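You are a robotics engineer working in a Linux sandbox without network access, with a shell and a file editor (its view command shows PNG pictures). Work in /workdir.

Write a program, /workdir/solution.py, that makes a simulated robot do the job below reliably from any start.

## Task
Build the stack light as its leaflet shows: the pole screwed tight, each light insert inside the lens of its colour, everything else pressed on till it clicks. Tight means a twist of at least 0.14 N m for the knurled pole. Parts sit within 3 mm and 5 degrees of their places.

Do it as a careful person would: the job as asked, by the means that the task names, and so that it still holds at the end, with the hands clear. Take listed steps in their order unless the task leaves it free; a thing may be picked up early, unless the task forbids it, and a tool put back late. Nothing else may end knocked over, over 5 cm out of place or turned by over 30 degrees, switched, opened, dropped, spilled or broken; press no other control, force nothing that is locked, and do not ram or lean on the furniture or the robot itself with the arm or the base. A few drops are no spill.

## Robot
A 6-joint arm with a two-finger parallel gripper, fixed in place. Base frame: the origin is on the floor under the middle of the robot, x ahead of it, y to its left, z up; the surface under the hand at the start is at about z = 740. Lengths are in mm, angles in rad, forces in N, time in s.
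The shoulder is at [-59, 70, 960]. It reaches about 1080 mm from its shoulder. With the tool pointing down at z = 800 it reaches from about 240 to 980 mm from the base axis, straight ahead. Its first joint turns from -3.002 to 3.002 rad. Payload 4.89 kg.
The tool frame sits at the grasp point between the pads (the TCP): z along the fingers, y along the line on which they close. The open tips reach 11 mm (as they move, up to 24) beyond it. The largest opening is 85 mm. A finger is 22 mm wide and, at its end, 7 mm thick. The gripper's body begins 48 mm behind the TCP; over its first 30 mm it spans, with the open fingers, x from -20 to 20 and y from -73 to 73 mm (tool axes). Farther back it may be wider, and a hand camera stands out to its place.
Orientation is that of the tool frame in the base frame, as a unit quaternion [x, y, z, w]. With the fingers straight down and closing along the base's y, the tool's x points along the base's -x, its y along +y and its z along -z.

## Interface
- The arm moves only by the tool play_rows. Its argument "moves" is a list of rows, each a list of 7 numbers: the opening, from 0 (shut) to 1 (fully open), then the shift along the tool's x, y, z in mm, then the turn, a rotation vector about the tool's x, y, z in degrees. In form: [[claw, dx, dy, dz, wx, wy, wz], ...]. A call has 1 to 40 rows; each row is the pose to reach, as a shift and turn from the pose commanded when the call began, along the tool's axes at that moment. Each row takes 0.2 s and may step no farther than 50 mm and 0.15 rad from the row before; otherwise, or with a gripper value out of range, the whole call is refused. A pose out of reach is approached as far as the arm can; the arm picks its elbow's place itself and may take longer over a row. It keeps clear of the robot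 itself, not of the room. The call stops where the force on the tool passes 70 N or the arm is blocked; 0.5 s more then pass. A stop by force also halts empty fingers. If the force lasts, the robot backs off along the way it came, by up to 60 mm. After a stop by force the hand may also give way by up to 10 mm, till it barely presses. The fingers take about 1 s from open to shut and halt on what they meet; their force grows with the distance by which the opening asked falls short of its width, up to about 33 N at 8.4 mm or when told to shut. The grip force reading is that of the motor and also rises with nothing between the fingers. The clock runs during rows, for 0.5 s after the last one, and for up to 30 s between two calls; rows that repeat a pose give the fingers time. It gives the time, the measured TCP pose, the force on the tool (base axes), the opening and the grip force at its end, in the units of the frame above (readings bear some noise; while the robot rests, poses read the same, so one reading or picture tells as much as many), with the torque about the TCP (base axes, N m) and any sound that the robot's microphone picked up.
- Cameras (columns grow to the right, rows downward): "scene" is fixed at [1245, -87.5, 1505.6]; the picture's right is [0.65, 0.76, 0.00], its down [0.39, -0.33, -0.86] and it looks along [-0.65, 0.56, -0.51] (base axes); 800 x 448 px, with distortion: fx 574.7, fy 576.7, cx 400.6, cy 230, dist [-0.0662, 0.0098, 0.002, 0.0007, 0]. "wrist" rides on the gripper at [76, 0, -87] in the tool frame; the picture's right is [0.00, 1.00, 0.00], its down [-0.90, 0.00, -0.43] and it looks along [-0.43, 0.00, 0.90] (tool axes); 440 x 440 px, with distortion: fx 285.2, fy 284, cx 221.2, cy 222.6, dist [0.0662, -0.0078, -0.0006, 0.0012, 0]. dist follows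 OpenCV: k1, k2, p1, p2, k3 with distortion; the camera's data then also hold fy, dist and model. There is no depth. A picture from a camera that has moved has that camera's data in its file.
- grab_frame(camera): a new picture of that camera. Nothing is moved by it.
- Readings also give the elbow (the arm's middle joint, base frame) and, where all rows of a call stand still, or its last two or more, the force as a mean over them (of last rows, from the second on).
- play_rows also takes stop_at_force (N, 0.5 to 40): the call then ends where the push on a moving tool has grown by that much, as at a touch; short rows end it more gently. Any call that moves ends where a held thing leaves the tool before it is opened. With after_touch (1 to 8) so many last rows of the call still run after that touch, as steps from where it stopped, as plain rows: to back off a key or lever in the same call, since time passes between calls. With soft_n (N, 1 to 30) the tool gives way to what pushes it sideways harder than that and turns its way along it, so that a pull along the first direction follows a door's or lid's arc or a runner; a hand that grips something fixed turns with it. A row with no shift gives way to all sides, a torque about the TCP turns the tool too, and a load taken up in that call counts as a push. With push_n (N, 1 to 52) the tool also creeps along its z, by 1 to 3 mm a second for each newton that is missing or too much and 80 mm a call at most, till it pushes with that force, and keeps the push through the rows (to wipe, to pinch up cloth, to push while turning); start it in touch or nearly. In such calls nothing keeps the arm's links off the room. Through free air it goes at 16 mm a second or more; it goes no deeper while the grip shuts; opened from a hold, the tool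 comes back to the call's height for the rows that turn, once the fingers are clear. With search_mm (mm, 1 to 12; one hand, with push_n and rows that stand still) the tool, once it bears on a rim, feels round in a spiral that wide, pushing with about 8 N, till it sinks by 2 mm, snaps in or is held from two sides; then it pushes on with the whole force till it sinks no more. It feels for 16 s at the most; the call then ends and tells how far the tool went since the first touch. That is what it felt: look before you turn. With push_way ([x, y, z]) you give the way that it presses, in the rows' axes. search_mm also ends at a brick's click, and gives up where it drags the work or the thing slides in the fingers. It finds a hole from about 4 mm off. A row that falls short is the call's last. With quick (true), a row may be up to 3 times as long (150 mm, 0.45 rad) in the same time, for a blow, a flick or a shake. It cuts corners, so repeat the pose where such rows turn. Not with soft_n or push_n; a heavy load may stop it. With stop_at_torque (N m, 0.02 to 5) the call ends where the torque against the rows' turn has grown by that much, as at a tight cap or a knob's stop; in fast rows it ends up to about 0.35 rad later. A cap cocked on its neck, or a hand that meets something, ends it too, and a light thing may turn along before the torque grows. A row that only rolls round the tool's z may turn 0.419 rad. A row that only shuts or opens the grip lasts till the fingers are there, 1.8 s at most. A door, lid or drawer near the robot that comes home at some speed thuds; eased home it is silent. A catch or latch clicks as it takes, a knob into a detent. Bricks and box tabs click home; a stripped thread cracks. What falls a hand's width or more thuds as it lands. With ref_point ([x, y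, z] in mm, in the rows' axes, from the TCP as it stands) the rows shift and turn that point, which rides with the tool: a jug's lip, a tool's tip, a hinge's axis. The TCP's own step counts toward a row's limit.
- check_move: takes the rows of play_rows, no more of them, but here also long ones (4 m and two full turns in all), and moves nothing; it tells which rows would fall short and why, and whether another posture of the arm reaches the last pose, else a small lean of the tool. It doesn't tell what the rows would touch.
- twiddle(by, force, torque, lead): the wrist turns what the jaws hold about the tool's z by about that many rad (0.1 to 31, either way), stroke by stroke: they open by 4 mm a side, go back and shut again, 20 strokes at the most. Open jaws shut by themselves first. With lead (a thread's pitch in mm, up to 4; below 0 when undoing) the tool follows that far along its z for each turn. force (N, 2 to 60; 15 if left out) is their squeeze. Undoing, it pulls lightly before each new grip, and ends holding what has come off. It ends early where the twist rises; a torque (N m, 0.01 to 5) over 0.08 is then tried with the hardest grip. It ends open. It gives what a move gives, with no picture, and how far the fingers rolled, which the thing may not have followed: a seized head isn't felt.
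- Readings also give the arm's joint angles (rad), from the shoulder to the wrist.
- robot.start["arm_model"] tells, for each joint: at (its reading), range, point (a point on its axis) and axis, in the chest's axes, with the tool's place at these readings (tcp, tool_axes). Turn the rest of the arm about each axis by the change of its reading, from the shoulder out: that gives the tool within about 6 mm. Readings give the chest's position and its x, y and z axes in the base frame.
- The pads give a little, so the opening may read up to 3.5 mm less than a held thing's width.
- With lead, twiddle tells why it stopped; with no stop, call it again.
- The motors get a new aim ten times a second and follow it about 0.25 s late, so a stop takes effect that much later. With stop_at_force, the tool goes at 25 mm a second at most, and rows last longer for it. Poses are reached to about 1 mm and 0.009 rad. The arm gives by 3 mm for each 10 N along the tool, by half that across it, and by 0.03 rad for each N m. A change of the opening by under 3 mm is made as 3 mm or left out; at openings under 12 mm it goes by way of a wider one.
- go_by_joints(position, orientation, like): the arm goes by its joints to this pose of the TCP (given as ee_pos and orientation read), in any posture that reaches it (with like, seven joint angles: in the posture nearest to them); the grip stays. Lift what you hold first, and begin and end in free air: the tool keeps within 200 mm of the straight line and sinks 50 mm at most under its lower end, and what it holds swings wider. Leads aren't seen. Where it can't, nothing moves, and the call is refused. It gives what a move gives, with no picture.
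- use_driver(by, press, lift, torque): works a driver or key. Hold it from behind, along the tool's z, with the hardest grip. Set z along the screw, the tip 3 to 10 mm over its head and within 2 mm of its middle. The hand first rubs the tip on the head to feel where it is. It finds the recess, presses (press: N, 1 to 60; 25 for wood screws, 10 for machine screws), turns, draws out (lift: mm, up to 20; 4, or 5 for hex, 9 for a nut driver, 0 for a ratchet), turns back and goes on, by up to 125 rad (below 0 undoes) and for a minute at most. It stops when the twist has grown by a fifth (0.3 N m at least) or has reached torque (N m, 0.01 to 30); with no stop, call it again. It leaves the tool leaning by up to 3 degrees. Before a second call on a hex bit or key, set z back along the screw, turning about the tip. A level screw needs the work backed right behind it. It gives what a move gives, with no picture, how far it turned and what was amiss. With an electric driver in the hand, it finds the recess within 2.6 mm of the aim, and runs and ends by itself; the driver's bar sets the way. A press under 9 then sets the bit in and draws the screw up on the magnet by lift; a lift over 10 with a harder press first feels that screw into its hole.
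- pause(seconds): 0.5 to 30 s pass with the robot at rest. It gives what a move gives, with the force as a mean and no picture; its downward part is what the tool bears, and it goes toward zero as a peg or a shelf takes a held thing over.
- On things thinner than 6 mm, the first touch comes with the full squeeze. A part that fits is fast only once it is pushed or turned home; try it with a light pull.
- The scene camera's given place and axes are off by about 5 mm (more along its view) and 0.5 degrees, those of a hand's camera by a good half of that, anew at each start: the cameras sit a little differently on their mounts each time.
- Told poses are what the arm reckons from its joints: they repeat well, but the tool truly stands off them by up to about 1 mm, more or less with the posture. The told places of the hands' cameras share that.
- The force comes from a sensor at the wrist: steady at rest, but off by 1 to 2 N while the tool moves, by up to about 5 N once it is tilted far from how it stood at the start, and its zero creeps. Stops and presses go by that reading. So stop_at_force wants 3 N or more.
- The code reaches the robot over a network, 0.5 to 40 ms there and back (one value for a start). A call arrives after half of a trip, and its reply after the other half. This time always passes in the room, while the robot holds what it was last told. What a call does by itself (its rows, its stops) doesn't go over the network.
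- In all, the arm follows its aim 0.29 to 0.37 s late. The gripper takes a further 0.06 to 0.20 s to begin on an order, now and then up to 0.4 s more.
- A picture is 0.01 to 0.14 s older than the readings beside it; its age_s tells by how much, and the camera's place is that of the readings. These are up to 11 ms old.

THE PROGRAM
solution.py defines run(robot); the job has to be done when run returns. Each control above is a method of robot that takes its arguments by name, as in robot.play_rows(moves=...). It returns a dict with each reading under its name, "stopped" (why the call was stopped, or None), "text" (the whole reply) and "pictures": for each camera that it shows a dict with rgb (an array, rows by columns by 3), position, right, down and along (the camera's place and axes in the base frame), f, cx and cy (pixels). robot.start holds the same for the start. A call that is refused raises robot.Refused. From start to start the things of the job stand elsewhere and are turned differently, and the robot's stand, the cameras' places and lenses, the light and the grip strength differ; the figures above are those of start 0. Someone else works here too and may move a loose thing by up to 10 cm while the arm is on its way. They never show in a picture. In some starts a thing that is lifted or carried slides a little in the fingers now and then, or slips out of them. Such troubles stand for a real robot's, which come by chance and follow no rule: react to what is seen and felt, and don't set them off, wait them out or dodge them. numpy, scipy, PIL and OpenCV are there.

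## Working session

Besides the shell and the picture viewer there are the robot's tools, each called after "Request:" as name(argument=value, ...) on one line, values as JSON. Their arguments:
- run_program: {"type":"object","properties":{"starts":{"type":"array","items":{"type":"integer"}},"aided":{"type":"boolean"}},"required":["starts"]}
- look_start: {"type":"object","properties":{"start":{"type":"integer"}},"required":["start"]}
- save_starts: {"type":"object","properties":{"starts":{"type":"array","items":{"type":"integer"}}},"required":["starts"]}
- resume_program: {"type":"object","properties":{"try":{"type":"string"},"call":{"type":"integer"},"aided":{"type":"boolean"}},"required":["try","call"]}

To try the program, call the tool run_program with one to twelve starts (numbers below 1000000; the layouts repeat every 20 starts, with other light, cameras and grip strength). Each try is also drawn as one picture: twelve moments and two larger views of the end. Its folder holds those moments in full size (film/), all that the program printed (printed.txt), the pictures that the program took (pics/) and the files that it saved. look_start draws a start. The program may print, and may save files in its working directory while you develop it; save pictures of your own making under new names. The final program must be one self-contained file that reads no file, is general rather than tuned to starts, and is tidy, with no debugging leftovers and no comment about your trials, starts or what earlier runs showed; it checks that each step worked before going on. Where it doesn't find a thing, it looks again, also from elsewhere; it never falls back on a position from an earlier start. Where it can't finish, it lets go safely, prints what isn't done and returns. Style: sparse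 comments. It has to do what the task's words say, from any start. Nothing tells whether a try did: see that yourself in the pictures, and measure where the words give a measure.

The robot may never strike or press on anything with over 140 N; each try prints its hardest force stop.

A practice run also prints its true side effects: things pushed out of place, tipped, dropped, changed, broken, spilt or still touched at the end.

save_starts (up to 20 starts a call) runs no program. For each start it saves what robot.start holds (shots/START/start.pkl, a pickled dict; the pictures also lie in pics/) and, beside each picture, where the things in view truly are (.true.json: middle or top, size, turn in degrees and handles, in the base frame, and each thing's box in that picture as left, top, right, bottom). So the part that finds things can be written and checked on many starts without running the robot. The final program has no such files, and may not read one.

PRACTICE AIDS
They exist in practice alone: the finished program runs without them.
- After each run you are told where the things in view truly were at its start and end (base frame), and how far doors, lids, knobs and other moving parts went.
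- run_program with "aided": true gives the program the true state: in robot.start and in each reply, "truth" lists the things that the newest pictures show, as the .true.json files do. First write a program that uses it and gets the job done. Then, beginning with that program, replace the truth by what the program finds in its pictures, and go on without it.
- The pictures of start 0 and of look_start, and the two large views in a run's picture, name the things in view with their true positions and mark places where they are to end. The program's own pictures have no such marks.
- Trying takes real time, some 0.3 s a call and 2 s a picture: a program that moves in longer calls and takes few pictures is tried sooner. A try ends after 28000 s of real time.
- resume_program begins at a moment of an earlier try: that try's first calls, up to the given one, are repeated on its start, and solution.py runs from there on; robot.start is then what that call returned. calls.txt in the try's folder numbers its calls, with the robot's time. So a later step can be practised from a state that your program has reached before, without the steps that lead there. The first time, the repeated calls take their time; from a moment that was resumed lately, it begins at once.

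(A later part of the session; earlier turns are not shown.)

```bash
cd /workdir && ls -la . dev dev/src && cat dev/build.sh && cat dev/src/01_parts.py dev/src/02_view.py
```

```text
.:
total 108
drwxr-xr-x  8 agent agent  4096 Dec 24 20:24 .
drwxr-xr-x 22 root  root   4096 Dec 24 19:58 ..
drwxr-xr-x  3 agent agent  4096 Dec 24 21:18 dev
drwxr-xr-x  2 agent agent  4096 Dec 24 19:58 pics
drwxr-xr-x 19 agent agent  4096 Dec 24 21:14 runs
drwxr-xr-x 22 agent agent  4096 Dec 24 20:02 shots
-rw-r--r--  1 agent agent 73469 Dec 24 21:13 solution.py
drwxr-xr-x  3 agent agent  4096 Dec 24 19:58 start0
drwxr-xr-x  2 agent agent  4096 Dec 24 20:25 view

dev:
total 88
drwxr-xr-x 3 agent agent 4096 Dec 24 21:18 .
drwxr-xr-x 8 agent agent 4096 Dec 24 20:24 ..
-rw-r--r-- 1 agent agent 2285 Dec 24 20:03 base0.py
-rw-r--r-- 1 agent agent 2839 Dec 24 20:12 base1.py
-rwxr-xr-x 1 agent agent  260 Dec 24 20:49 build.sh
-rw-r--r-- 1 agent agent  903 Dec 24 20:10 cam0.py
-rw-r--r-- 1 agent agent 1949 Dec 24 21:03 dv.py
-rw-r--r-- 1 agent agent  626 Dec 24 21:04 ed.py
-rw-r--r-- 1 agent agent 1237 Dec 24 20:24 feet.pkl
-rw-r--r-- 1 agent agent 4816 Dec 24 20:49 hooks.py
-rw-r--r-- 1 agent agent  196 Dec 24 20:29 m1.pkl
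-rw-r--r-- 1 agent agent  580 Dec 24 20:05 mont.py
drwxr-xr-x 2 agent agent 4096 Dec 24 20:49 src
-rw-r--r-- 1 agent agent 1866 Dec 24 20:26 stats.py
-rw-r--r-- 1 agent agent  792 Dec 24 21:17 t1.py
-rw-r--r-- 1 agent agent  841 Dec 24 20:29 t_cal.py
-rw-r--r-- 1 agent agent 3178 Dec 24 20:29 t_dim.py
-rw-r--r-- 1 agent agent  758 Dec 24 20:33 t_scene.py
-rw-r--r-- 1 agent agent 1864 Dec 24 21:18 t_survey.py
-rw-r--r-- 1 agent agent  815 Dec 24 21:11 x_collect.py
-rw-r--r-- 1 agent agent 1051 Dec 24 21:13 x_probe.py

dev/src:
total 84
drwxr-xr-x 2 agent agent  4096 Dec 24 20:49 .
drwxr-xr-x 3 agent agent  4096 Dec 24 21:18 ..
-rw-r--r-- 1 agent agent  5381 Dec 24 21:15 01_parts.py
-rw-r--r-- 1 agent agent 12098 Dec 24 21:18 02_view.py
-rw-r--r-- 1 agent agent  9626 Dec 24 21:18 02b_find.py
-rw-r--r-- 1 agent agent 10654 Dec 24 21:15 03_hand.py
-rw-r--r-- 1 agent agent 15881 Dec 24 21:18 04_bench.py
-rw-r--r-- 1 agent agent 15098 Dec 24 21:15 05_job.py
#!/bin/bash
cd /workdir
if [ "$1" = final ]; then cat dev/src/*.py > solution.py; else cat dev/src/*.py dev/hooks.py $1 > solution.py; fi
python -m pyflakes solution.py 2>/dev/null; python -c "compile(open('solution.py').read(),'s','exec')"; wc -l solution.py
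"""Builds the stack light: pole, terminal base, three inserts with their lenses, top cover.

Lengths are in mm and angles in rad, in the robot's base frame.
"""
import contextlib
import copy
import itertools
from dataclasses import dataclass, replace

import cv2
import numpy as np
from scipy import ndimage
from scipy.optimize import least_squares
from scipy.spatial.transform import Rotation

UP = np.array([0.0, 0.0, 1.0])


class GiveUp(Exception):
    """The job cannot go on."""


class Setback(Exception):
    """A step went wrong and has to be tried again."""


def unit(v):
    return v / np.linalg.norm(v, axis=-1, keepdims=True)


def turn(vector):
    return Rotation.from_rotvec(vector).as_matrix()


def level(heading):
    return np.array([np.cos(heading), np.sin(heading), 0.0])


def heading_of(v):
    return np.arctan2(v[1], v[0])


def angle_between(a, b):
    return np.arccos(np.clip(a @ b, -1, 1))


def outside(*excess):
    """The distance from a block, given how far a point lies beyond each pair of its faces."""
    return np.sqrt(sum(np.maximum(e, 0) ** 2 for e in excess)) + np.minimum(np.max(excess, 0), 0)


def box(xs, ys, zs):
    return np.array(list(itertools.product(xs, ys, zs)), float)


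def ring(height, radius, n=32):
    a = np.arange(n) * 2 * np.pi / n
    return np.c_[radius * np.cos(a), radius * np.sin(a), np.full(n, height)]


# ------------------------------------------------------------------ the parts

class Kind:
    """A turned part, as cones (material, height, radius, height, radius) from its lower end up."""

    def __init__(self, name, cones, band=None, sink=0, push=0, slope=0.0, colour=None, inner=False):
        self.name, self.cones, self.colour = name, cones, colour
        self.band = band        # the stretch of heights that the pads may grip
        self.sink = sink        # how far it goes down over, or into, what carries it
        self.push = push        # the force that sends it home
        self.slope = slope      # of its axis when it lies on its side
        self.inner = inner      # it sits inside the next part and carries nothing
        self.length = cones[-1][3]
        self.radius = max(max(c[2], c[4]) for c in cones)
        half = self.length / 2
        self.solids = [(m, np.vstack([ring(u0 - half, r0), ring(u1 - half, r1)]))
                       for m, u0, r0, u1, r1 in cones]
        self.hull = np.vstack([points for _, points in self.solids])
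        if band:
            middle = np.mean(band)
            self.width = 2 * next(c[2] for c in cones if c[1] <= middle <= c[3])


def lens(colour):
    return Kind(colour + " lens",
                [(colour, 0, 22.7, 37, 22.7), ("black", 37, 23, 42, 23), ("black", 42, 18, 52, 18)],
                band=(11, 32), sink=10, push=32, colour=colour)


def insert(colour):
    return Kind(colour + " light insert",
                [("steel", 0, 6.8, 10, 6.8), ("white", 10, 9, 12.5, 9), (colour, 12.5, 8.7, 28, 8.7),
                 (colour, 28, 8.7, 32, 5)],
                band=(12, 29), sink=8, push=20, colour=colour, inner=True)


POLE = Kind("knurled pole",
            [("knurl", 0, 16, 16, 16), ("steel", 16, 11, 55, 11), ("cap", 55, 11, 56, 10)],
            band=(23, 54), sink=12, slope=-0.124)
BASE = Kind("terminal base",
            [("black", 0, 17, 5, 23), ("black", 5, 23, 22, 23), ("stripe", 22, 23, 25, 23),
             ("black", 25, 23, 32, 23), ("black", 32, 18, 42, 18)],
            band=(6, 32), sink=12, push=32)
COVER = Kind("top cover", [("black", 0, 23, 14, 23), ("black", 14, 23, 17, 20)],
             band=(2.5, 14), sink=10, push=32)
COLOURS = ("green", "orange", "red")
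STEPS = [POLE, BASE, *(make(c) for c in COLOURS for make in (insert, lens)), COVER]

PLATE = np.array([49.6, 39.6, 5.0])
FOOT = Kind("foot", [("black", 5, 30, 10, 30), ("black", 10, 30, 20, 17), ("steel", 20, 5.5, 30.5, 5.5),
                     ("steel", 30.5, 5.5, 32, 4.5)])
FOOT.solids.insert(0, ("plate", box([-PLATE[0], PLATE[0]], [-PLATE[1], PLATE[1]], [PLATE[2] - 16])))
FOOT.hull = np.vstack([points for _, points in FOOT.solids])


@dataclass
class Part:
    kind: Kind
    centre: np.ndarray
    axes: np.ndarray
    rest: str = "up"            # up, down or side

    @property
    def axis(self):
        return self.axes[:, 2]

    def world(self, points):
        return points @ self.axes.T + self.centre

    def solids(self):
        return [self.world(points) for _, points in self.kind.solids]

    def distance(self, points):
        """From these points to the cylinder round the part."""
        offset = points - self.centre
        along = offset @ self.axis
        across = np.sqrt(np.maximum((offset ** 2).sum(-1) - along ** 2, 0))
        return outside(across - self.kind.radius, np.abs(along) - self.kind.length / 2)

    def moved(self, shift=(0, 0, 0), spin=(0, 0, 0)):
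        return Part(self.kind, self.centre + shift, turn(spin) @ self.axes, self.rest)


def resting(kind, xy, floor, rest="up", heading=0.0):
    """The part as it rests on a level surface; on its side, its top end points along heading."""
    tip = {"up": 0, "down": np.pi, "side": np.pi / 2 - kind.slope}[rest]
    axes = turn(UP * heading) @ turn([0, tip, 0])
    height = kind.length / 2 if rest != "side" else -(kind.hull @ axes[2]).min()
    return Part(kind, np.array([xy[0], xy[1], floor + height]), axes, rest)


# ------------------------------------------------------------------ pictures

HUES = {"red": -6, "orange": 55, "green": 156, "yellow": 82}
METALS = ("steel", "knurl", "cap", "plate", "white", "stripe")


def ramp(x, zero, one):
    return np.clip((x - zero) / (one - zero), 0, 1).astype(np.float32)


def fill(image, outline, value):
    cv2.fillConvexPoly(image, np.round(outline * 16).astype(np.int32), value, shift=4)


def sample(image, uv):
    uv = uv.astype(np.float32)
    return cv2.remap(image, uv[..., 0], uv[..., 1], cv2.INTER_LINEAR)


class View:
    """An undistorted picture with its camera and, for each pixel, what it seems to show."""

    def __init__(self, picture):
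        u, _, vt = np.linalg.svd(np.array([picture["right"], picture["down"], picture["along"]], float).T)
        self.position, self.axes = np.array(picture["position"], float), u @ vt
        self.focal = np.array([picture["f"], picture.get("fy", picture["f"])])
        self.middle = np.array([picture["cx"], picture["cy"]])
        self.size = np.array(picture["rgb"].shape[1::-1])
        k = np.array([[self.focal[0], 0, self.middle[0]], [0, self.focal[1], self.middle[1]], [0, 0, 1]])
        maps = cv2.initUndistortRectifyMap(k, np.array(picture.get("dist", [0] * 5), float), None, k,
                                           tuple(map(int, self.size)), cv2.CV_32FC1)
        rgb = np.asarray(picture["rgb"], np.float32)
        self.rgb = cv2.GaussianBlur(cv2.remap(rgb, *maps, cv2.INTER_CUBIC).clip(0, 255), (0, 0), 0.7)
        inside = cv2.remap(np.ones(rgb.shape[:2], np.float32), *maps, cv2.INTER_LINEAR) > 0.99
        self.open = ndimage.binary_erosion(inside, iterations=3).astype(np.float32)
        self.classify()

    def classify(self):
        log = np.log(self.rgb + 6)
        blue = log[..., 2] - log[..., 0]
        bench = (blue > 0.14) & (blue < 0.7) & (self.rgb.mean(2) > 45)
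        log -= np.median(log[bench], 0) if bench.sum() > 500 else np.log([110, 132, 147])
        light = log.mean(2)
        red, blue = log[..., 0] - log[..., 1], log[..., 2] - log[..., 1]
        strength = np.hypot(red - 0.16, blue + 0.1)
        hue = np.degrees(np.arctan2(-blue - 0.13, red - 0.2))
        grey = ramp(strength, 0.4, 0.25)
        warm = cv2.GaussianBlur(red - blue, (0, 0), 0.8)
        bluish = ramp(np.abs(warm - 0.01), 0.19, 0.11) * grey
        weight = bluish * ramp(light, -0.9, -0.6) * ramp(light, 0.6, 0.45) * self.open
        shade = light - cv2.blur(light * weight, (61, 61)) / (cv2.blur(weight, (61, 61)) + 0.02)
        table = bluish * ramp(shade, -1.1, -0.75) * ramp(shade, 0.5, 0.35)
        rough = np.abs(light - cv2.GaussianBlur(light, (0, 0), 3))
        rough = ramp(cv2.GaussianBlur(rough, (0, 0), 1.5), 0.03, 0.09)
        self.shows = {name: (1 - grey) * ramp(np.abs(hue - h), 22 if name == "green" else 17, 10)
                      for name, h in HUES.items()}
        self.shows["table"] = table
        self.shows["bare"] = np.maximum(table, cv2.dilate(self.shows["yellow"], np.ones((5, 5))))
        self.shows["black"] = grey * np.maximum((1 - table) * ramp(shade, 0.0, -0.3), ramp(shade, -0.5, -0.85))
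        self.shows["paper"] = grey * (1 - table) * ramp(shade, -0.45, -0.15)
        self.shows["metal"] = grey * np.maximum(1 - table, 0.45 * rough) * ramp(shade, -1.6, -0.9)
        self.light = light
        self.evidence = {}

    def project(self, points):
        p = (points - self.position) @ self.axes
        return p[..., :2] / np.maximum(p[..., 2:], 5) * self.focal + self.middle

    def on_level(self, uv, z):
        n = (np.asarray(uv, float) - self.middle) / self.focal
        ray = np.concatenate([n, np.ones_like(n[..., :1])], -1) @ self.axes.T
        return self.position + ray * (z - self.position[2]) / np.minimum(ray[..., 2:], -1e-3)

    def scale(self, point):
        """Pixels for each mm at this point."""
        return self.focal[0] / max((point - self.position) @ self.axes[:, 2], 5)

    def sees(self, points):
        """The share of these points that is in the picture and not hidden by the hand."""
        points = np.atleast_2d(points)
        ahead = (points - self.position) @ self.axes[:, 2] > 30
        return float((sample(self.open, self.project(points)[None])[0] * ahead).mean())

    def cover(self, solids, rim):
        """The pixels that these convex solids hide, with a rim round them."""
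        mask = np.zeros(self.open.shape, np.uint8)
        for points in solids:
            if ((points - self.position) @ self.axes[:, 2]).max() > 20:
                fill(mask, cv2.convexHull(self.project(points).clip(-4000, 4000).astype(np.float32))[:, 0], 1)
        return cv2.dilate(mask, cv2.getStructuringElement(cv2.MORPH_ELLIPSE, (2 * rim + 1,) * 2)) > 0

    def shows_part(self, part):
        return self.sees(part.world(part.kind.hull[::5]))

    def bare_share(self, part):
        """The share of the part's place in the picture that shows bare bench."""
        place = self.cover(part.solids(), 0) * self.open
        return (place * self.shows["bare"]).sum() / max(place.sum(), 1)

    def without(self, solids, rim=2):
        """This view with what the solids hide left out."""
        view = copy.copy(self)
        view.open = self.open * ~self.cover(solids, rim)
        return view

    def outlines(self, part):
        """Material, corners in the part's frame and outline in the picture of each solid, far ones first."""
        height = (self.position - part.centre) @ part.axis
        found = []
        for material, points in sorted(part.kind.solids, key=lambda s: -abs(s[1][:, 2].mean() - height)):
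            uv = self.project(part.world(points)).clip(-4000, 4000)
            corners = cv2.convexHull(uv.astype(np.float32), returnPoints=False)[:, 0]
            found.append((material, points[corners], uv[corners]))
        return found


def paint(outlines, rim, zoom=1):
    """A small picture of the solids' numbers (0 is the background) and its corner in the view."""
    every = np.vstack([uv for _, _, uv in outlines])
    corner = np.floor(every.min(0)).astype(int) - rim
    size = np.minimum(np.ceil(every.max(0)).astype(int) + rim + 1 - corner, 700)
    labels = np.zeros(size[::-1] * zoom, np.uint8)
    for number, (_, _, uv) in enumerate(outlines, 1):
        fill(labels, (uv - corner) * zoom, number)
    return labels, corner


def crop(image, corner, shape):
    """A window of the image, with zeros beyond its border."""
    window = np.zeros(shape, np.float32)
    (x0, y0), (x1, y1) = np.maximum(corner, 0), np.minimum(corner + shape[::-1], image.shape[::-1])
    if x1 > x0 and y1 > y0:
        window[y0 - corner[1]:y1 - corner[1], x0 - corner[0]:x1 - corner[0]] = image[y0:y1, x0:x1]
    return window


# ------------------------------------------------------------------ fitting shapes to edges

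def model_edges(view, part):
    """Points (in the part's frame) on its visible borders, their normals in the picture and materials."""
    outlines = view.outlines(part)
    labels, corner = paint(outlines, 3, zoom=3)
    names = np.array([""] + [material for material, _, _ in outlines])
    points, normals, inner, outer = [], [], [], []
    for number, (material, corners, uv) in enumerate(outlines, 1):
        side = np.roll(uv, -1, 0) - uv
        length = np.linalg.norm(side, axis=1)
        at = np.arange(0.5, length.sum(), max(2.0, length.sum() / 110))
        k = np.searchsorted(np.cumsum(length), at)
        share = 1 - (np.cumsum(length)[k] - at) / length[k]
        p = corners[k] + share[:, None] * (np.roll(corners, -1, 0)[k] - corners[k])
        n = side[k][:, ::-1] * [1, -1] / length[k, None]
        spot = view.project(part.world(p))
        n *= np.sign(((spot - uv.mean(0)) * n).sum(1))[:, None]
        probe = np.round((spot[None] - corner + np.array([-0.6, 0.9])[:, None, None] * n) * 3).astype(int)
        probe = probe.clip(0, np.array(labels.shape[::-1]) - 1)
        within, beyond = labels[probe[..., 1], probe[..., 0]]
        keep = (within == number) & (beyond < number) & (names[beyond] != material)
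        points.append(p[keep])
        normals.append(n[keep])
        inner += [material] * keep.sum()
        outer += list(names[beyond[keep]])
    return np.vstack(points), np.vstack(normals), np.array(inner), np.array(outer)


def match_edges(view, part, reach):
    """Pairs the part's borders with the picture's edges up to reach pixels away."""
    points, normals, inner, outer = model_edges(view, part)
    uv = view.project(part.world(points))
    if len(points):
        keep = sample(view.open, uv[:, None] + normals[:, None] * np.array([-2, 0, 2])[:, None]).min(1) > 0.9
        points, normals, inner, outer, uv = (a[keep] for a in (points, normals, inner, outer, uv))
    if not len(points):
        return points, normals, uv, np.zeros(0)
    steps = np.arange(-reach - 2, reach + 2.1, 0.5)
    line = uv[:, None] + normals[:, None] * steps[:, None]
    along = (normals[:, ::-1] * [1, -1])[:, None]
    rgb = sum(sample(view.rgb, line + k * along) for k in (-1, 0, 1)) / 3
    change = np.zeros(line.shape[:2])
    change[:, 1:-1] = np.linalg.norm(rgb[:, 2:] - rgb[:, :-2], axis=2)
    fitting = np.ones_like(change)
    for material in ("black", *COLOURS):
        for sides, sign in ((outer, -1), (inner, 1)):
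            rows = sides == material
            if rows.any():
                shows = view.shows[material] if material != "black" else ramp(view.light, 0.0, -1.6)
                across = sign * 1.5 * normals[rows, None]
                drop = sample(shows, line[rows] - across) - sample(shows, line[rows] + across)
                fitting[rows] = 0.1 + 0.9 * ramp(drop, 0, 0.5 if material != "black" else 0.1)
    peak = (change >= np.roll(change, 1, 1)) & (change >= np.roll(change, -1, 1)) & (np.abs(steps) <= reach)
    merit = np.sqrt(change) * fitting * peak * np.exp(-0.5 * (steps / (0.8 * reach)) ** 2)
    best = (merit * (sample(view.open, line) > 0.9)).argmax(1).clip(1, len(steps) - 2)
    rows = np.arange(len(best))
    a, b, c = (change[rows, best + k] for k in (-1, 0, 1))
    offset = steps[best] + 0.25 * ((a - c) / np.minimum(a - 2 * b + c, -1e-6)).clip(-2, 2)
    weight = ramp(b, 3, 16) * fitting[rows, best] * (merit[rows, best] > 0)
    return points, normals, uv + normals * offset[:, None], weight


def edge_errors(view, part, match):
    points, normals, uv, weight = match
    return ((view.project(part.world(points)) - uv) * normals).sum(1) * np.sqrt(weight)


def fit_edges(place, spread, reaches):
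    """Finds the values for which place(values), a list of (view, part), agrees best with the edges."""
    spread = np.array(spread, float)
    values = np.zeros(len(spread))
    for reach in reaches:
        matches = [match_edges(view, part, reach) for view, part in place(values)]

        def errors(scaled):
            found = [edge_errors(view, part, match) for (view, part), match in zip(place(scaled * spread), matches)]
            found = np.concatenate(found) / (0.25 * reach)
            return np.r_[np.sign(found) * np.sqrt(np.log1p(found ** 2)), scaled]

        values = least_squares(errors, values / spread, max_nfev=8, x_scale="jac").x * spread
    return values


def edge_support(view, part):
    """How much of the part's visible outline lies on edges, and how many points were tried."""
    points, normals, uv, weight = match_edges(view, part, 2)
    miss = ((view.project(part.world(points)) - uv) * normals).sum(1)
    return float((weight * np.exp(-0.5 * (miss / 0.8) ** 2)).sum() / max(len(points), 1)), len(points)


def settle(part, views, reaches=(5, 3, 2)):
    """The resting part, shifted and turned on its surface to fit the views."""
    views = [view for view in views if view.shows_part(part) > 0.3]
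    if not views:
        return part
    turns = part.rest == "side" or part.kind is FOOT

    def placed(v):
        return part.moved((v[0], v[1], 0), UP * (v[2] if turns else 0))

    return placed(fit_edges(lambda v: [(view, placed(v)) for view in views], [5, 5, 0.3][:2 + turns], reaches))
```

```bash
cd /workdir && cat dev/src/02b_find.py dev/src/03_hand.py
```

```text
# ------------------------------------------------------------------ finding things

LEAFLET = np.array([210.0, 158.0, 262.0])   # half its width, and the run and rise of its face
HALF_TURN = np.arange(28) * np.pi / 28


def evidence(view, kind):
    """For each material of this kind, and for the rim round it, how well each pixel agrees."""
    if kind.colour not in view.evidence:
        shows = view.shows
        tinted = sum(shows[name] for name in HUES)
        maps = {"black": 1.8 * shows["black"] - 0.8,
                "metal": 1.5 * shows["metal"] - 0.5 - 0.5 * tinted,
                "rim": shows["bare"] - 0.5 - 0.3 * shows["paper"]}
        if kind.colour:
            maps[kind.colour] = 2.0 * shows[kind.colour] - 0.5 - 0.5 * shows["table"] - 0.5 * shows["black"]
            maps["rim"] = maps["rim"] - 1.5 * shows[kind.colour]
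        view.evidence[kind.colour] = maps
    return view.evidence[kind.colour]


def regions(view, part):
    """Small masks of the part's materials and of the rim round it, and their corner in the view."""
    rim = int(np.clip(round(4 * view.scale(part.centre)), 2, 12))
    outlines = view.outlines(part)
    labels, corner = paint(outlines, rim + 1)
    channels = np.array([""] + ["metal" if m in METALS else m for m, _, _ in outlines])
    masks = {name: (channels == name)[labels].astype(np.float32) for name in set(channels[1:])}
    near, far = (cv2.dilate(sum(masks.values()), np.ones((2 * r + 1,) * 2)) for r in (1, rim))
    return {**masks, "rim": far - near}, corner


def best_shift(view, part):
    """The part, shifted on its surface to where the picture agrees best, and that agreement for each pixel."""
    masks, corner = regions(view, part)
    slack = min(int(0.55 * max(part.kind.length, 2 * part.kind.radius) * view.scale(part.centre)) + 2, 90)
    shape = tuple(np.add(masks["rim"].shape, 2 * slack))
    seen = crop(view.open, corner - slack, shape)
    total = sum(cv2.matchTemplate(crop(evidence(view, part.kind)[name], corner - slack, shape) * seen, mask, cv2.TM_CCORR)
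                for name, mask in masks.items())
    total = cv2.GaussianBlur(total, (0, 0), 1.5 * view.scale(part.centre))
    shift = np.array(np.unravel_index(total.argmax(), total.shape)[::-1]) - slack
    area = sum(mask.sum() for name, mask in masks.items() if name != "rim")
    return total.max() / max(area, 1), replace(part, centre=view.on_level(view.project(part.centre) + shift, part.centre[2]))


def judge(part, views):
    """The summed agreement (mm²), its mean, how many whole sights it rests on, and how bare the rim is."""
    total = area = sights = bare = rim = 0.0
    for view in views:
        if view.shows_part(part) > 0.3:
            masks, corner = regions(view, part)
            seen = crop(view.open, corner, masks["rim"].shape) / view.scale(part.centre) ** 2
            total += sum((crop(evidence(view, part.kind)[name], corner, seen.shape) * seen * mask).sum()
                         for name, mask in masks.items())
            around = masks.pop("rim") * seen
            bare, rim = bare + (crop(view.shows["bare"], corner, seen.shape) * around).sum(), rim + around.sum()
            area, sights = area + (sum(masks.values()) * seen).sum(), sights + view.shows_part(part)
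    return total, total / max(area, 1), sights, bare / max(rim, 1)


def seeds(view, channel, floor, within):
    """The middles of the patches on the bench that show this material."""
    scale = view.scale(view.on_level(view.middle, floor))
    shows = view.shows[channel] * view.open
    if channel == "metal":
        others = sum(view.shows[name] for name in HUES) + ndimage.binary_opening(
            view.shows["black"] > 0.5, iterations=max(2, int(9 * scale)))
        shows = shows * ~ndimage.binary_dilation(others > 0.5, iterations=max(2, int(6 * scale)))
    blurred = cv2.GaussianBlur(shows.astype(np.float32), (0, 0), max(1.5, (4 if channel in HUES else 8) * scale))
    peaks = (blurred == ndimage.maximum_filter(blurred, max(5, int(30 * scale)))) & (blurred > 0.3)
    size = (int(110 * scale) | 1,) * 2
    peaks &= cv2.blur(view.shows["table"] * view.open, size) > 0.15 * cv2.blur(view.open, size)
    labels, count = ndimage.label(peaks)
    found = [np.array(at[::-1]) for at in ndimage.center_of_mass(peaks, labels, range(1, count + 1))]
    found = [uv for uv in found if within(view.on_level(uv, floor + 15))]
    return sorted(found, key=lambda uv: -blurred[int(uv[1]), int(uv[0])])[:30]


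def guesses(view, kinds, floor, within):
    """Rough poses in which these kinds would explain patches of the picture."""
    found = []
    for channel in (*COLOURS, "black", "metal"):
        wanted = [k for k in kinds if (k.colour or ("metal" if k is POLE else "black")) == channel]
        for uv in seeds(view, channel, floor, within) if wanted else ():
            for kind in wanted:
                rests = {"up": HALF_TURN[::2]} if kind is FOOT else {
                    "up": [0], "down": [0], "side": 2 * HALF_TURN[::1 if kind is POLE else 2]}
                for rest, headings in rests.items():
                    height = resting(kind, (0, 0), floor, rest).centre[2]
                    tried = [best_shift(view, resting(kind, view.on_level(uv, height), floor, rest, heading))
                             for heading in headings]
                    share, part = max(tried, key=lambda t: t[0])
                    if share > 0.3:
                        found.append(part)
                        if kind is POLE and rest == "side":
                            found.append(max((t for t in tried if t[1].axis @ part.axis < -0.5),
                                             key=lambda t: t[0])[1])
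    return found


def overlap(a, b):
    core = [min(p.kind.radius, p.kind.length / 2) for p in (a, b)]
    return np.linalg.norm((a.centre - b.centre)[:2]) < 0.9 * sum(core)


def merit(part, views):
    """A score for the part in this pose that is zero unless it really seems to be there."""
    total, share, sights, bare = judge(part, views)
    edges = np.array([edge_support(view, part) for view in views if view.shows_part(part) > 0.3]).reshape(-1, 2)
    support = edges.prod(1).sum() / max(edges[:, 1].sum(), 1)
    if part.kind is POLE:       # it mirrors the bench: its edges are faint, and it is easily mistaken
        return total * (support + 0.4) * (share > 0.45 and sights > 0.5 and support > 0.2 and bare > 0.72)
    odds = 0.8 if part.rest == "down" else 1.0
    return odds * total * (support + 0.15) * (share > 0.5 and sights > 0.5 and support > 0.42 and bare > 0.3)


def detect(views, kinds, floor, within):
    """The best pose in these views of each of these kinds that they show."""
    rough = [part for view in views for part in guesses(view, kinds, floor, within)]
    tried, ranked = [], []
    for (total, share, _, _), part in sorted(((judge(part, views), part) for part in rough), key=lambda r: -r[0][0]):
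        beaten = any(score > 1.2 * total and overlap(part, other) for score, other in ranked)
        if share > 0.35 and not beaten and not any(p.kind is part.kind and p.axis @ part.axis > 0.9
                                                   and np.linalg.norm(p.centre - part.centre) < 6 for p in tried):
            tried.append(part)
            part = settle(part, views, (4, 3, 2))
            ranked.append((merit(part, views), part))
    found = {}
    for score, part in sorted(ranked, key=lambda r: -r[0]):
        if score and within(part.centre) and part.kind not in found \
                and not any(overlap(part, other) for other in found.values()):
            found[part.kind] = part
    return found


def leaflet_points(corner, across, up):
    """Points on the plane of a leaflet given as (x, y, heading, floor); across and up are in mm."""
    slant = np.hypot(LEAFLET[1], LEAFLET[2])
    x, y, heading, floor = (np.asarray(v)[..., None] for v in corner)
    back = np.maximum(up, 0) * LEAFLET[1] / slant + np.minimum(up, 0)
    return np.stack(np.broadcast_arrays(x + across * np.cos(heading) - back * np.sin(heading),
                                        y + across * np.sin(heading) + back * np.cos(heading),
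                                        floor + np.maximum(up, 0) * LEAFLET[2] / slant), -1)


def fit_leaflet(views, guess, spans):
    """Searches round the guess for the leaflet: paper inside its border and none outside."""
    x, up, half, rim = np.linspace(-195, 195, 14), np.linspace(10, 290, 8), LEAFLET[0], 6
    across = np.r_[x, x, x, *(np.full(8, side * (half + out)) for out in (-rim, rim) for side in (-1, 1))]
    ups = np.r_[np.full(14, rim), np.full(14, -rim), np.full(14, 295), np.tile(up, 4)]
    sign = np.r_[np.ones(14), -np.ones(14), np.full(14, 0.5), np.ones(16), -np.ones(16)]
    best, share = np.array(guess, float), 0.0
    for span in spans:
        a, b, c = (g.ravel() for g in np.meshgrid(*(np.linspace(-s, s, n) for s, n in zip(span, (21, 31, 13)))))
        spot = best[:2] + np.outer(a, level(best[2])[:2]) + np.outer(b, level(best[2] + np.pi / 2)[:2])
        points = leaflet_points((spot[:, 0], spot[:, 1], best[2] + c, best[3]), across, ups)
        score, weight = 0, 0
        for view in views:
            uv = view.project(points)
            sheet = (view.shows["paper"] * ramp(view.light, -0.25, 0.1) - 0.5) * view.open
            score = score + (sample(sheet, uv) * sign).sum(1)
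            weight = weight + (sample(view.open, uv) * np.abs(sign)).sum(1)
        k = score.argmax()
        best, share = np.r_[spot[k], best[2] + c[k], best[3]], 2 * score[k] / max(weight[k], 20)
    return best, share


# ------------------------------------------------------------------ the hand and the arm

DOWN = np.diag([-1.0, 1.0, -1.0])
FULL_OPENING = 85.0
PAD = np.array([11.0, 37.0])                # half its width, and its length
CAMERA = np.array([76.2, 0.0, -86.0])
CAMERA_AXES = np.array([[0, -0.9026, -0.4305], [1, 0, 0], [0, -0.4305, 0.9026]])
UPPER_ARM, FOREARM, SIDE_STEP, WRIST, HAND = 425.0, 392.1, 134.0, 100.0, 242.0
HEADINGS = np.arange(24) * np.pi / 12
GIVE = 0.3                                  # mm that the arm gives along the tool for each newton


@dataclass
class Pose:
    """A pose of the tool, or an array of them."""
    position: np.ndarray
    axes: np.ndarray

    def __getitem__(self, index):
        return Pose(self.position[index], self.axes[index])

    def shifted(self, shift):
        return Pose(self.position + shift, self.axes)

    def world(self, points):
        return points @ np.swapaxes(self.axes, -1, -2) + self.position[..., None, :]

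    def carry(self, part):
        """A part that is given in the tool's frame, in the base frame."""
        return Part(part.kind, self.position + self.axes @ part.centre, self.axes @ part.axes, part.rest)

    def hold(self, part):
        return Part(part.kind, (part.centre - self.position) @ self.axes, self.axes.T @ part.axes, part.rest)


def stacked(poses):
    return Pose(np.array([pose.position for pose in poses]), np.array([pose.axes for pose in poses]))


def tool_axes(heading, tilt=0.0):
    """Fingers down and the camera looking along heading; a positive tilt raises the camera's side."""
    return turn(np.multiply.outer(heading, UP)) @ DOWN @ turn([0, tilt, 0])


def tip_reach(opening):
    """How far the fingertips stand beyond the TCP; the fingers swing on 57.5 mm links."""
    return np.sqrt(57.5 ** 2 - (opening / 2 - 5.5) ** 2) - 33


def hand_solids(opening):
    """What the wrist camera sees of the hand, as convex solids in the tool frame."""
    y, z = opening / 2, tip_reach(opening)
    finger = [box([-11, 11], [y, y + 7], [z - 38, z]),
              np.vstack([box([-11, 11], [y + 7, y + 11], [z - 8]), box([-14, 14], [y + 3, y + 17], [z - 34, z - 46])]),
              np.vstack([box([-20, 20], [y - 1, y + 16], [z - 37, z - 50]), box([-20, 20], [4, 21], [-88, -74])]),
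              np.vstack([box([-14, 14], [y + 10, y + 33], [z - 41, z - 60]), box([-14, 14], [45, 72], [-90, -66])])]
    return finger + [points * [1, -1, 1] for points in finger] + [box([-16, 16], [-30, 30], [-90, -68])]


def hand_balls(opening, held=None):
    """Balls (x, y, z, radius) in the tool frame that take in the hand and what it holds; the camera's come first."""
    y, z = opening / 2, tip_reach(opening)
    inner = np.linspace([y + 8, z - 44], [12, -80], 3)
    outer = np.linspace([y + 21, z - 51], [56, -78], 3)
    finger = np.array([(side * 6.5, y + 3.5, z - back, 5) for side in (-1, 1) for back in (4.5, 14, 24)]
                      + [(side * 6, y + 9, z - back, r) for side in (-1, 1) for back, r in ((20, 8), (36, 11))]
                      + [(side * 10, *at, 13) for side in (-1, 1) for at in inner] + [(0, *at, 19) for at in outer])
    body = [(77, 0, -97, 22), (77, 0, -114, 22), (50, 0, -120, 20), (-44, 0, -97, 22), (-44, 0, -110, 22),
            (0, -15, -70, 25), (0, 15, -70, 25), (0, 0, -108, 42), (0, 0, -135, 42), (0, 0, -165, 44), (0, 0, -195, 48)]
    load = []
    if held is not None:
        ends = max(held.kind.length / 2 - 0.6 * held.kind.radius, 0)
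        load = [(*(held.centre + u * held.axis), 1.17 * held.kind.radius) for u in np.linspace(-ends, ends, 3)]
    return np.array([*body, *finger, *(finger * [1, -1, 1, 1]), *load])


class Linkage:
    """The arm's joints in the posture with the elbow up, which it keeps throughout."""

    LINK_RADII = np.array([50] * 6 + [48] * 6 + [50] * 2 + [64] * 4)

    def __init__(self, start):
        model = start["arm_model"]
        self.root = np.add(start["chest position"], model["point"][0])
        self.limits = np.delete(np.array(model["range"], float), 2, 0) + [0.08, -0.08]
        self.limits[1, 0] = -0.17       # farther back, the elbow meets the robot's post
        self.limits[2, 0] = 0.35
        self.limits[4] = 0.42, np.pi - 0.42

    def solve(self, pose):
        """The joint angles for a pose, or nan where it is out of reach."""
        x, z = pose.axes[..., 0], pose.axes[..., 2]
        wrist = pose.position - HAND * z - self.root
        with np.errstate(invalid="ignore"):
            radial = np.sqrt(wrist[..., 0] ** 2 + wrist[..., 1] ** 2 - SIDE_STEP ** 2)
            swing = np.arctan2(wrist[..., 1], wrist[..., 0]) - np.arctan2(SIDE_STEP, radial)
            out = np.stack([np.cos(swing), np.sin(swing), 0 * swing], -1)
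            pitch = np.arctan2(-z[..., 2], (z * out).sum(-1))
            r, h = radial - WRIST * np.sin(pitch), wrist[..., 2] - WRIST * np.cos(pitch)
            elbow = np.arccos((r ** 2 + h ** 2 - UPPER_ARM ** 2 - FOREARM ** 2) / (2 * UPPER_ARM * FOREARM))
            lift = np.arctan2(r, h) - np.arctan2(FOREARM * np.sin(elbow), UPPER_ARM + FOREARM * np.cos(elbow))
            back = -np.sin(pitch)[..., None] * out - np.cos(pitch)[..., None] * UP
            joints = np.stack([swing, lift, elbow, lift + elbow + np.pi / 2 - pitch,
                               np.arccos((z * np.cross(UP, out)).sum(-1).clip(-1, 1)),
                               np.arctan2((x * np.cross(z, back)).sum(-1), (x * back).sum(-1))], -1)
            fine = ((joints > self.limits[:, 0]) & (joints < self.limits[:, 1])).all(-1) & (r > 180)
        return np.where(fine[..., None], joints, np.nan)

    def place(self, joints):
        """The tool's pose and the middles of the balls that take in the links, from the wrist inward."""
        swing, lift, elbow, pitch, yaw, roll = np.moveaxis(joints[..., None], -2, 0)
        out = np.concatenate([np.cos(swing), np.sin(swing), 0 * swing], -1)
        side = np.cross(UP, out)

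        def leaning(angle):
            return np.sin(angle) * out + np.cos(angle) * UP

        pitch = lift + elbow + np.pi / 2 - pitch
        upper, fore, step = UPPER_ARM * leaning(lift), FOREARM * leaning(lift + elbow), leaning(pitch)
        z = np.sin(yaw) * leaning(pitch + np.pi / 2) + np.cos(yaw) * side
        x = -np.cos(roll) * step - np.sin(roll) * np.cross(z, step)
        bend = self.root + upper + fore
        wrist = bend + SIDE_STEP * side + WRIST * step
        links = ([bend + d * side for d in (-10, 45, 100)] + [wrist - d * step for d in (125, 80, 40)]
                 + [bend - t * fore + 7 * side for t in (0.1, 0.22, 0.35, 0.5, 0.65, 0.8)]
                 + [wrist + d * z for d in (-25, 15)] + [bend - fore + 7 * side]
                 + [self.root + t * upper + 138 * side for t in (0.6, 0.8, 1)])
        return Pose(wrist + HAND * z, np.stack([x, np.cross(z, x), z], -1)), np.stack(links, -2)


class Arm:
    """The robot's readings, and moves of the tool given in the base frame."""

    def __init__(self, robot):
        self.robot = robot
        self.heard = []
        self.read(robot.start)
        self.aim = self.pose
        self.claw = min(self.opening, FULL_OPENING)

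    def read(self, reply):
        self.pose = Pose(np.array(reply["ee_pos"], float), Rotation.from_quat(reply["orientation"]).as_matrix())
        self.joints = np.delete(np.array(reply["joint angles"], float), 2)
        self.force = np.array(reply.get("mean force", reply["ft_force"]), float)
        self.opening = reply["opening"]
        self.stopped = reply["stopped"]
        if reply.get("heard"):
            self.heard.append(str(reply["heard"]))
        return reply

    def rows(self, rows, **options):
        """Plays rows of shifts and turns in the tool's axes."""
        rows = [[self.claw / FULL_OPENING, *map(float, row)] for row in rows]
        return self.read(self.robot.play_rows(moves=rows, **options))

    def follow(self, poses, **options):
        """Goes through these poses, one a row; tells whether it got to the last."""
        turns = Rotation.from_matrix(self.aim.axes.T @ poses.axes).as_rotvec(degrees=True)
        self.rows(np.c_[(poses.position - self.aim.position) @ self.aim.axes, turns], **options)
        miss = self.pose.position - poses.position[-1]
        if self.stopped or np.linalg.norm(miss) > 1.5:
            self.aim = self.pose
        else:
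            twist = Rotation.from_matrix(self.pose.axes @ poses.axes[-1].T).as_rotvec()
            self.aim = Pose(poses.position[-1] + miss / 2, turn(twist / 2) @ poses.axes[-1])
        return not self.stopped and np.linalg.norm(miss) < 10

    def straight(self, goal, step=20.0, **options):
        shift = goal.position - self.aim.position
        twist = Rotation.from_matrix(goal.axes @ self.aim.axes.T).as_rotvec()
        count = int(np.clip(max(np.linalg.norm(shift) / step, np.linalg.norm(twist) / 0.08) + 1, 1, 39))
        share = np.r_[np.arange(1, count + 1) / count, 1][:, None]
        return self.follow(Pose(self.aim.position + share * shift, turn(share * twist) @ self.aim.axes), **options)

    def set_claw(self, opening):
        self.claw = opening
        self.rows([np.zeros(6)])

    def rest(self):
        self.read(self.robot.pause(seconds=0.5))


class Eye:
    """The wrist camera, with the error of its mount: a shift and a turn."""

    def __init__(self, arm):
        self.arm = arm
        self.mount = np.zeros(6)

    def shot(self):
        self.arm.rest()
        picture = self.arm.robot.grab_frame(camera="wrist")["pictures"]["wrist"]
        view = View(picture)
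        view.tool = Pose(self.arm.pose.position, view.axes @ CAMERA_AXES.T)
        hand = [view.tool.world(solid) for solid in hand_solids(self.arm.opening)]
        return self.placed(view, self.mount).without(hand, 3 if self.mount.any() else 12)

    @staticmethod
    def placed(view, mount):
        view = copy.copy(view)
        view.position = view.tool.world(CAMERA + mount[None, :3])[0]
        view.axes = view.tool.axes @ CAMERA_AXES @ turn(mount[3:])
        return view

    def calibrate(self, views, foot):
        """Fits the mount and the foot's place to views of the foot; its height stays unless they disagree."""
        def place(values):
            moved = foot.moved(values[6:9], UP * values[9])
            return [(self.placed(view, values[:6]), moved) for view in views]

        for height in (3.0, 1e-3):
            values = fit_edges(place, [3, 3, 4, 0.007, 0.007, 0.007, 5, 5, height, 0.1], (9, 6, 4, 2, 2))
            if abs(values[8]) > 3:
                break
        self.mount = values[:6]
        return place(values)[0][1]
```

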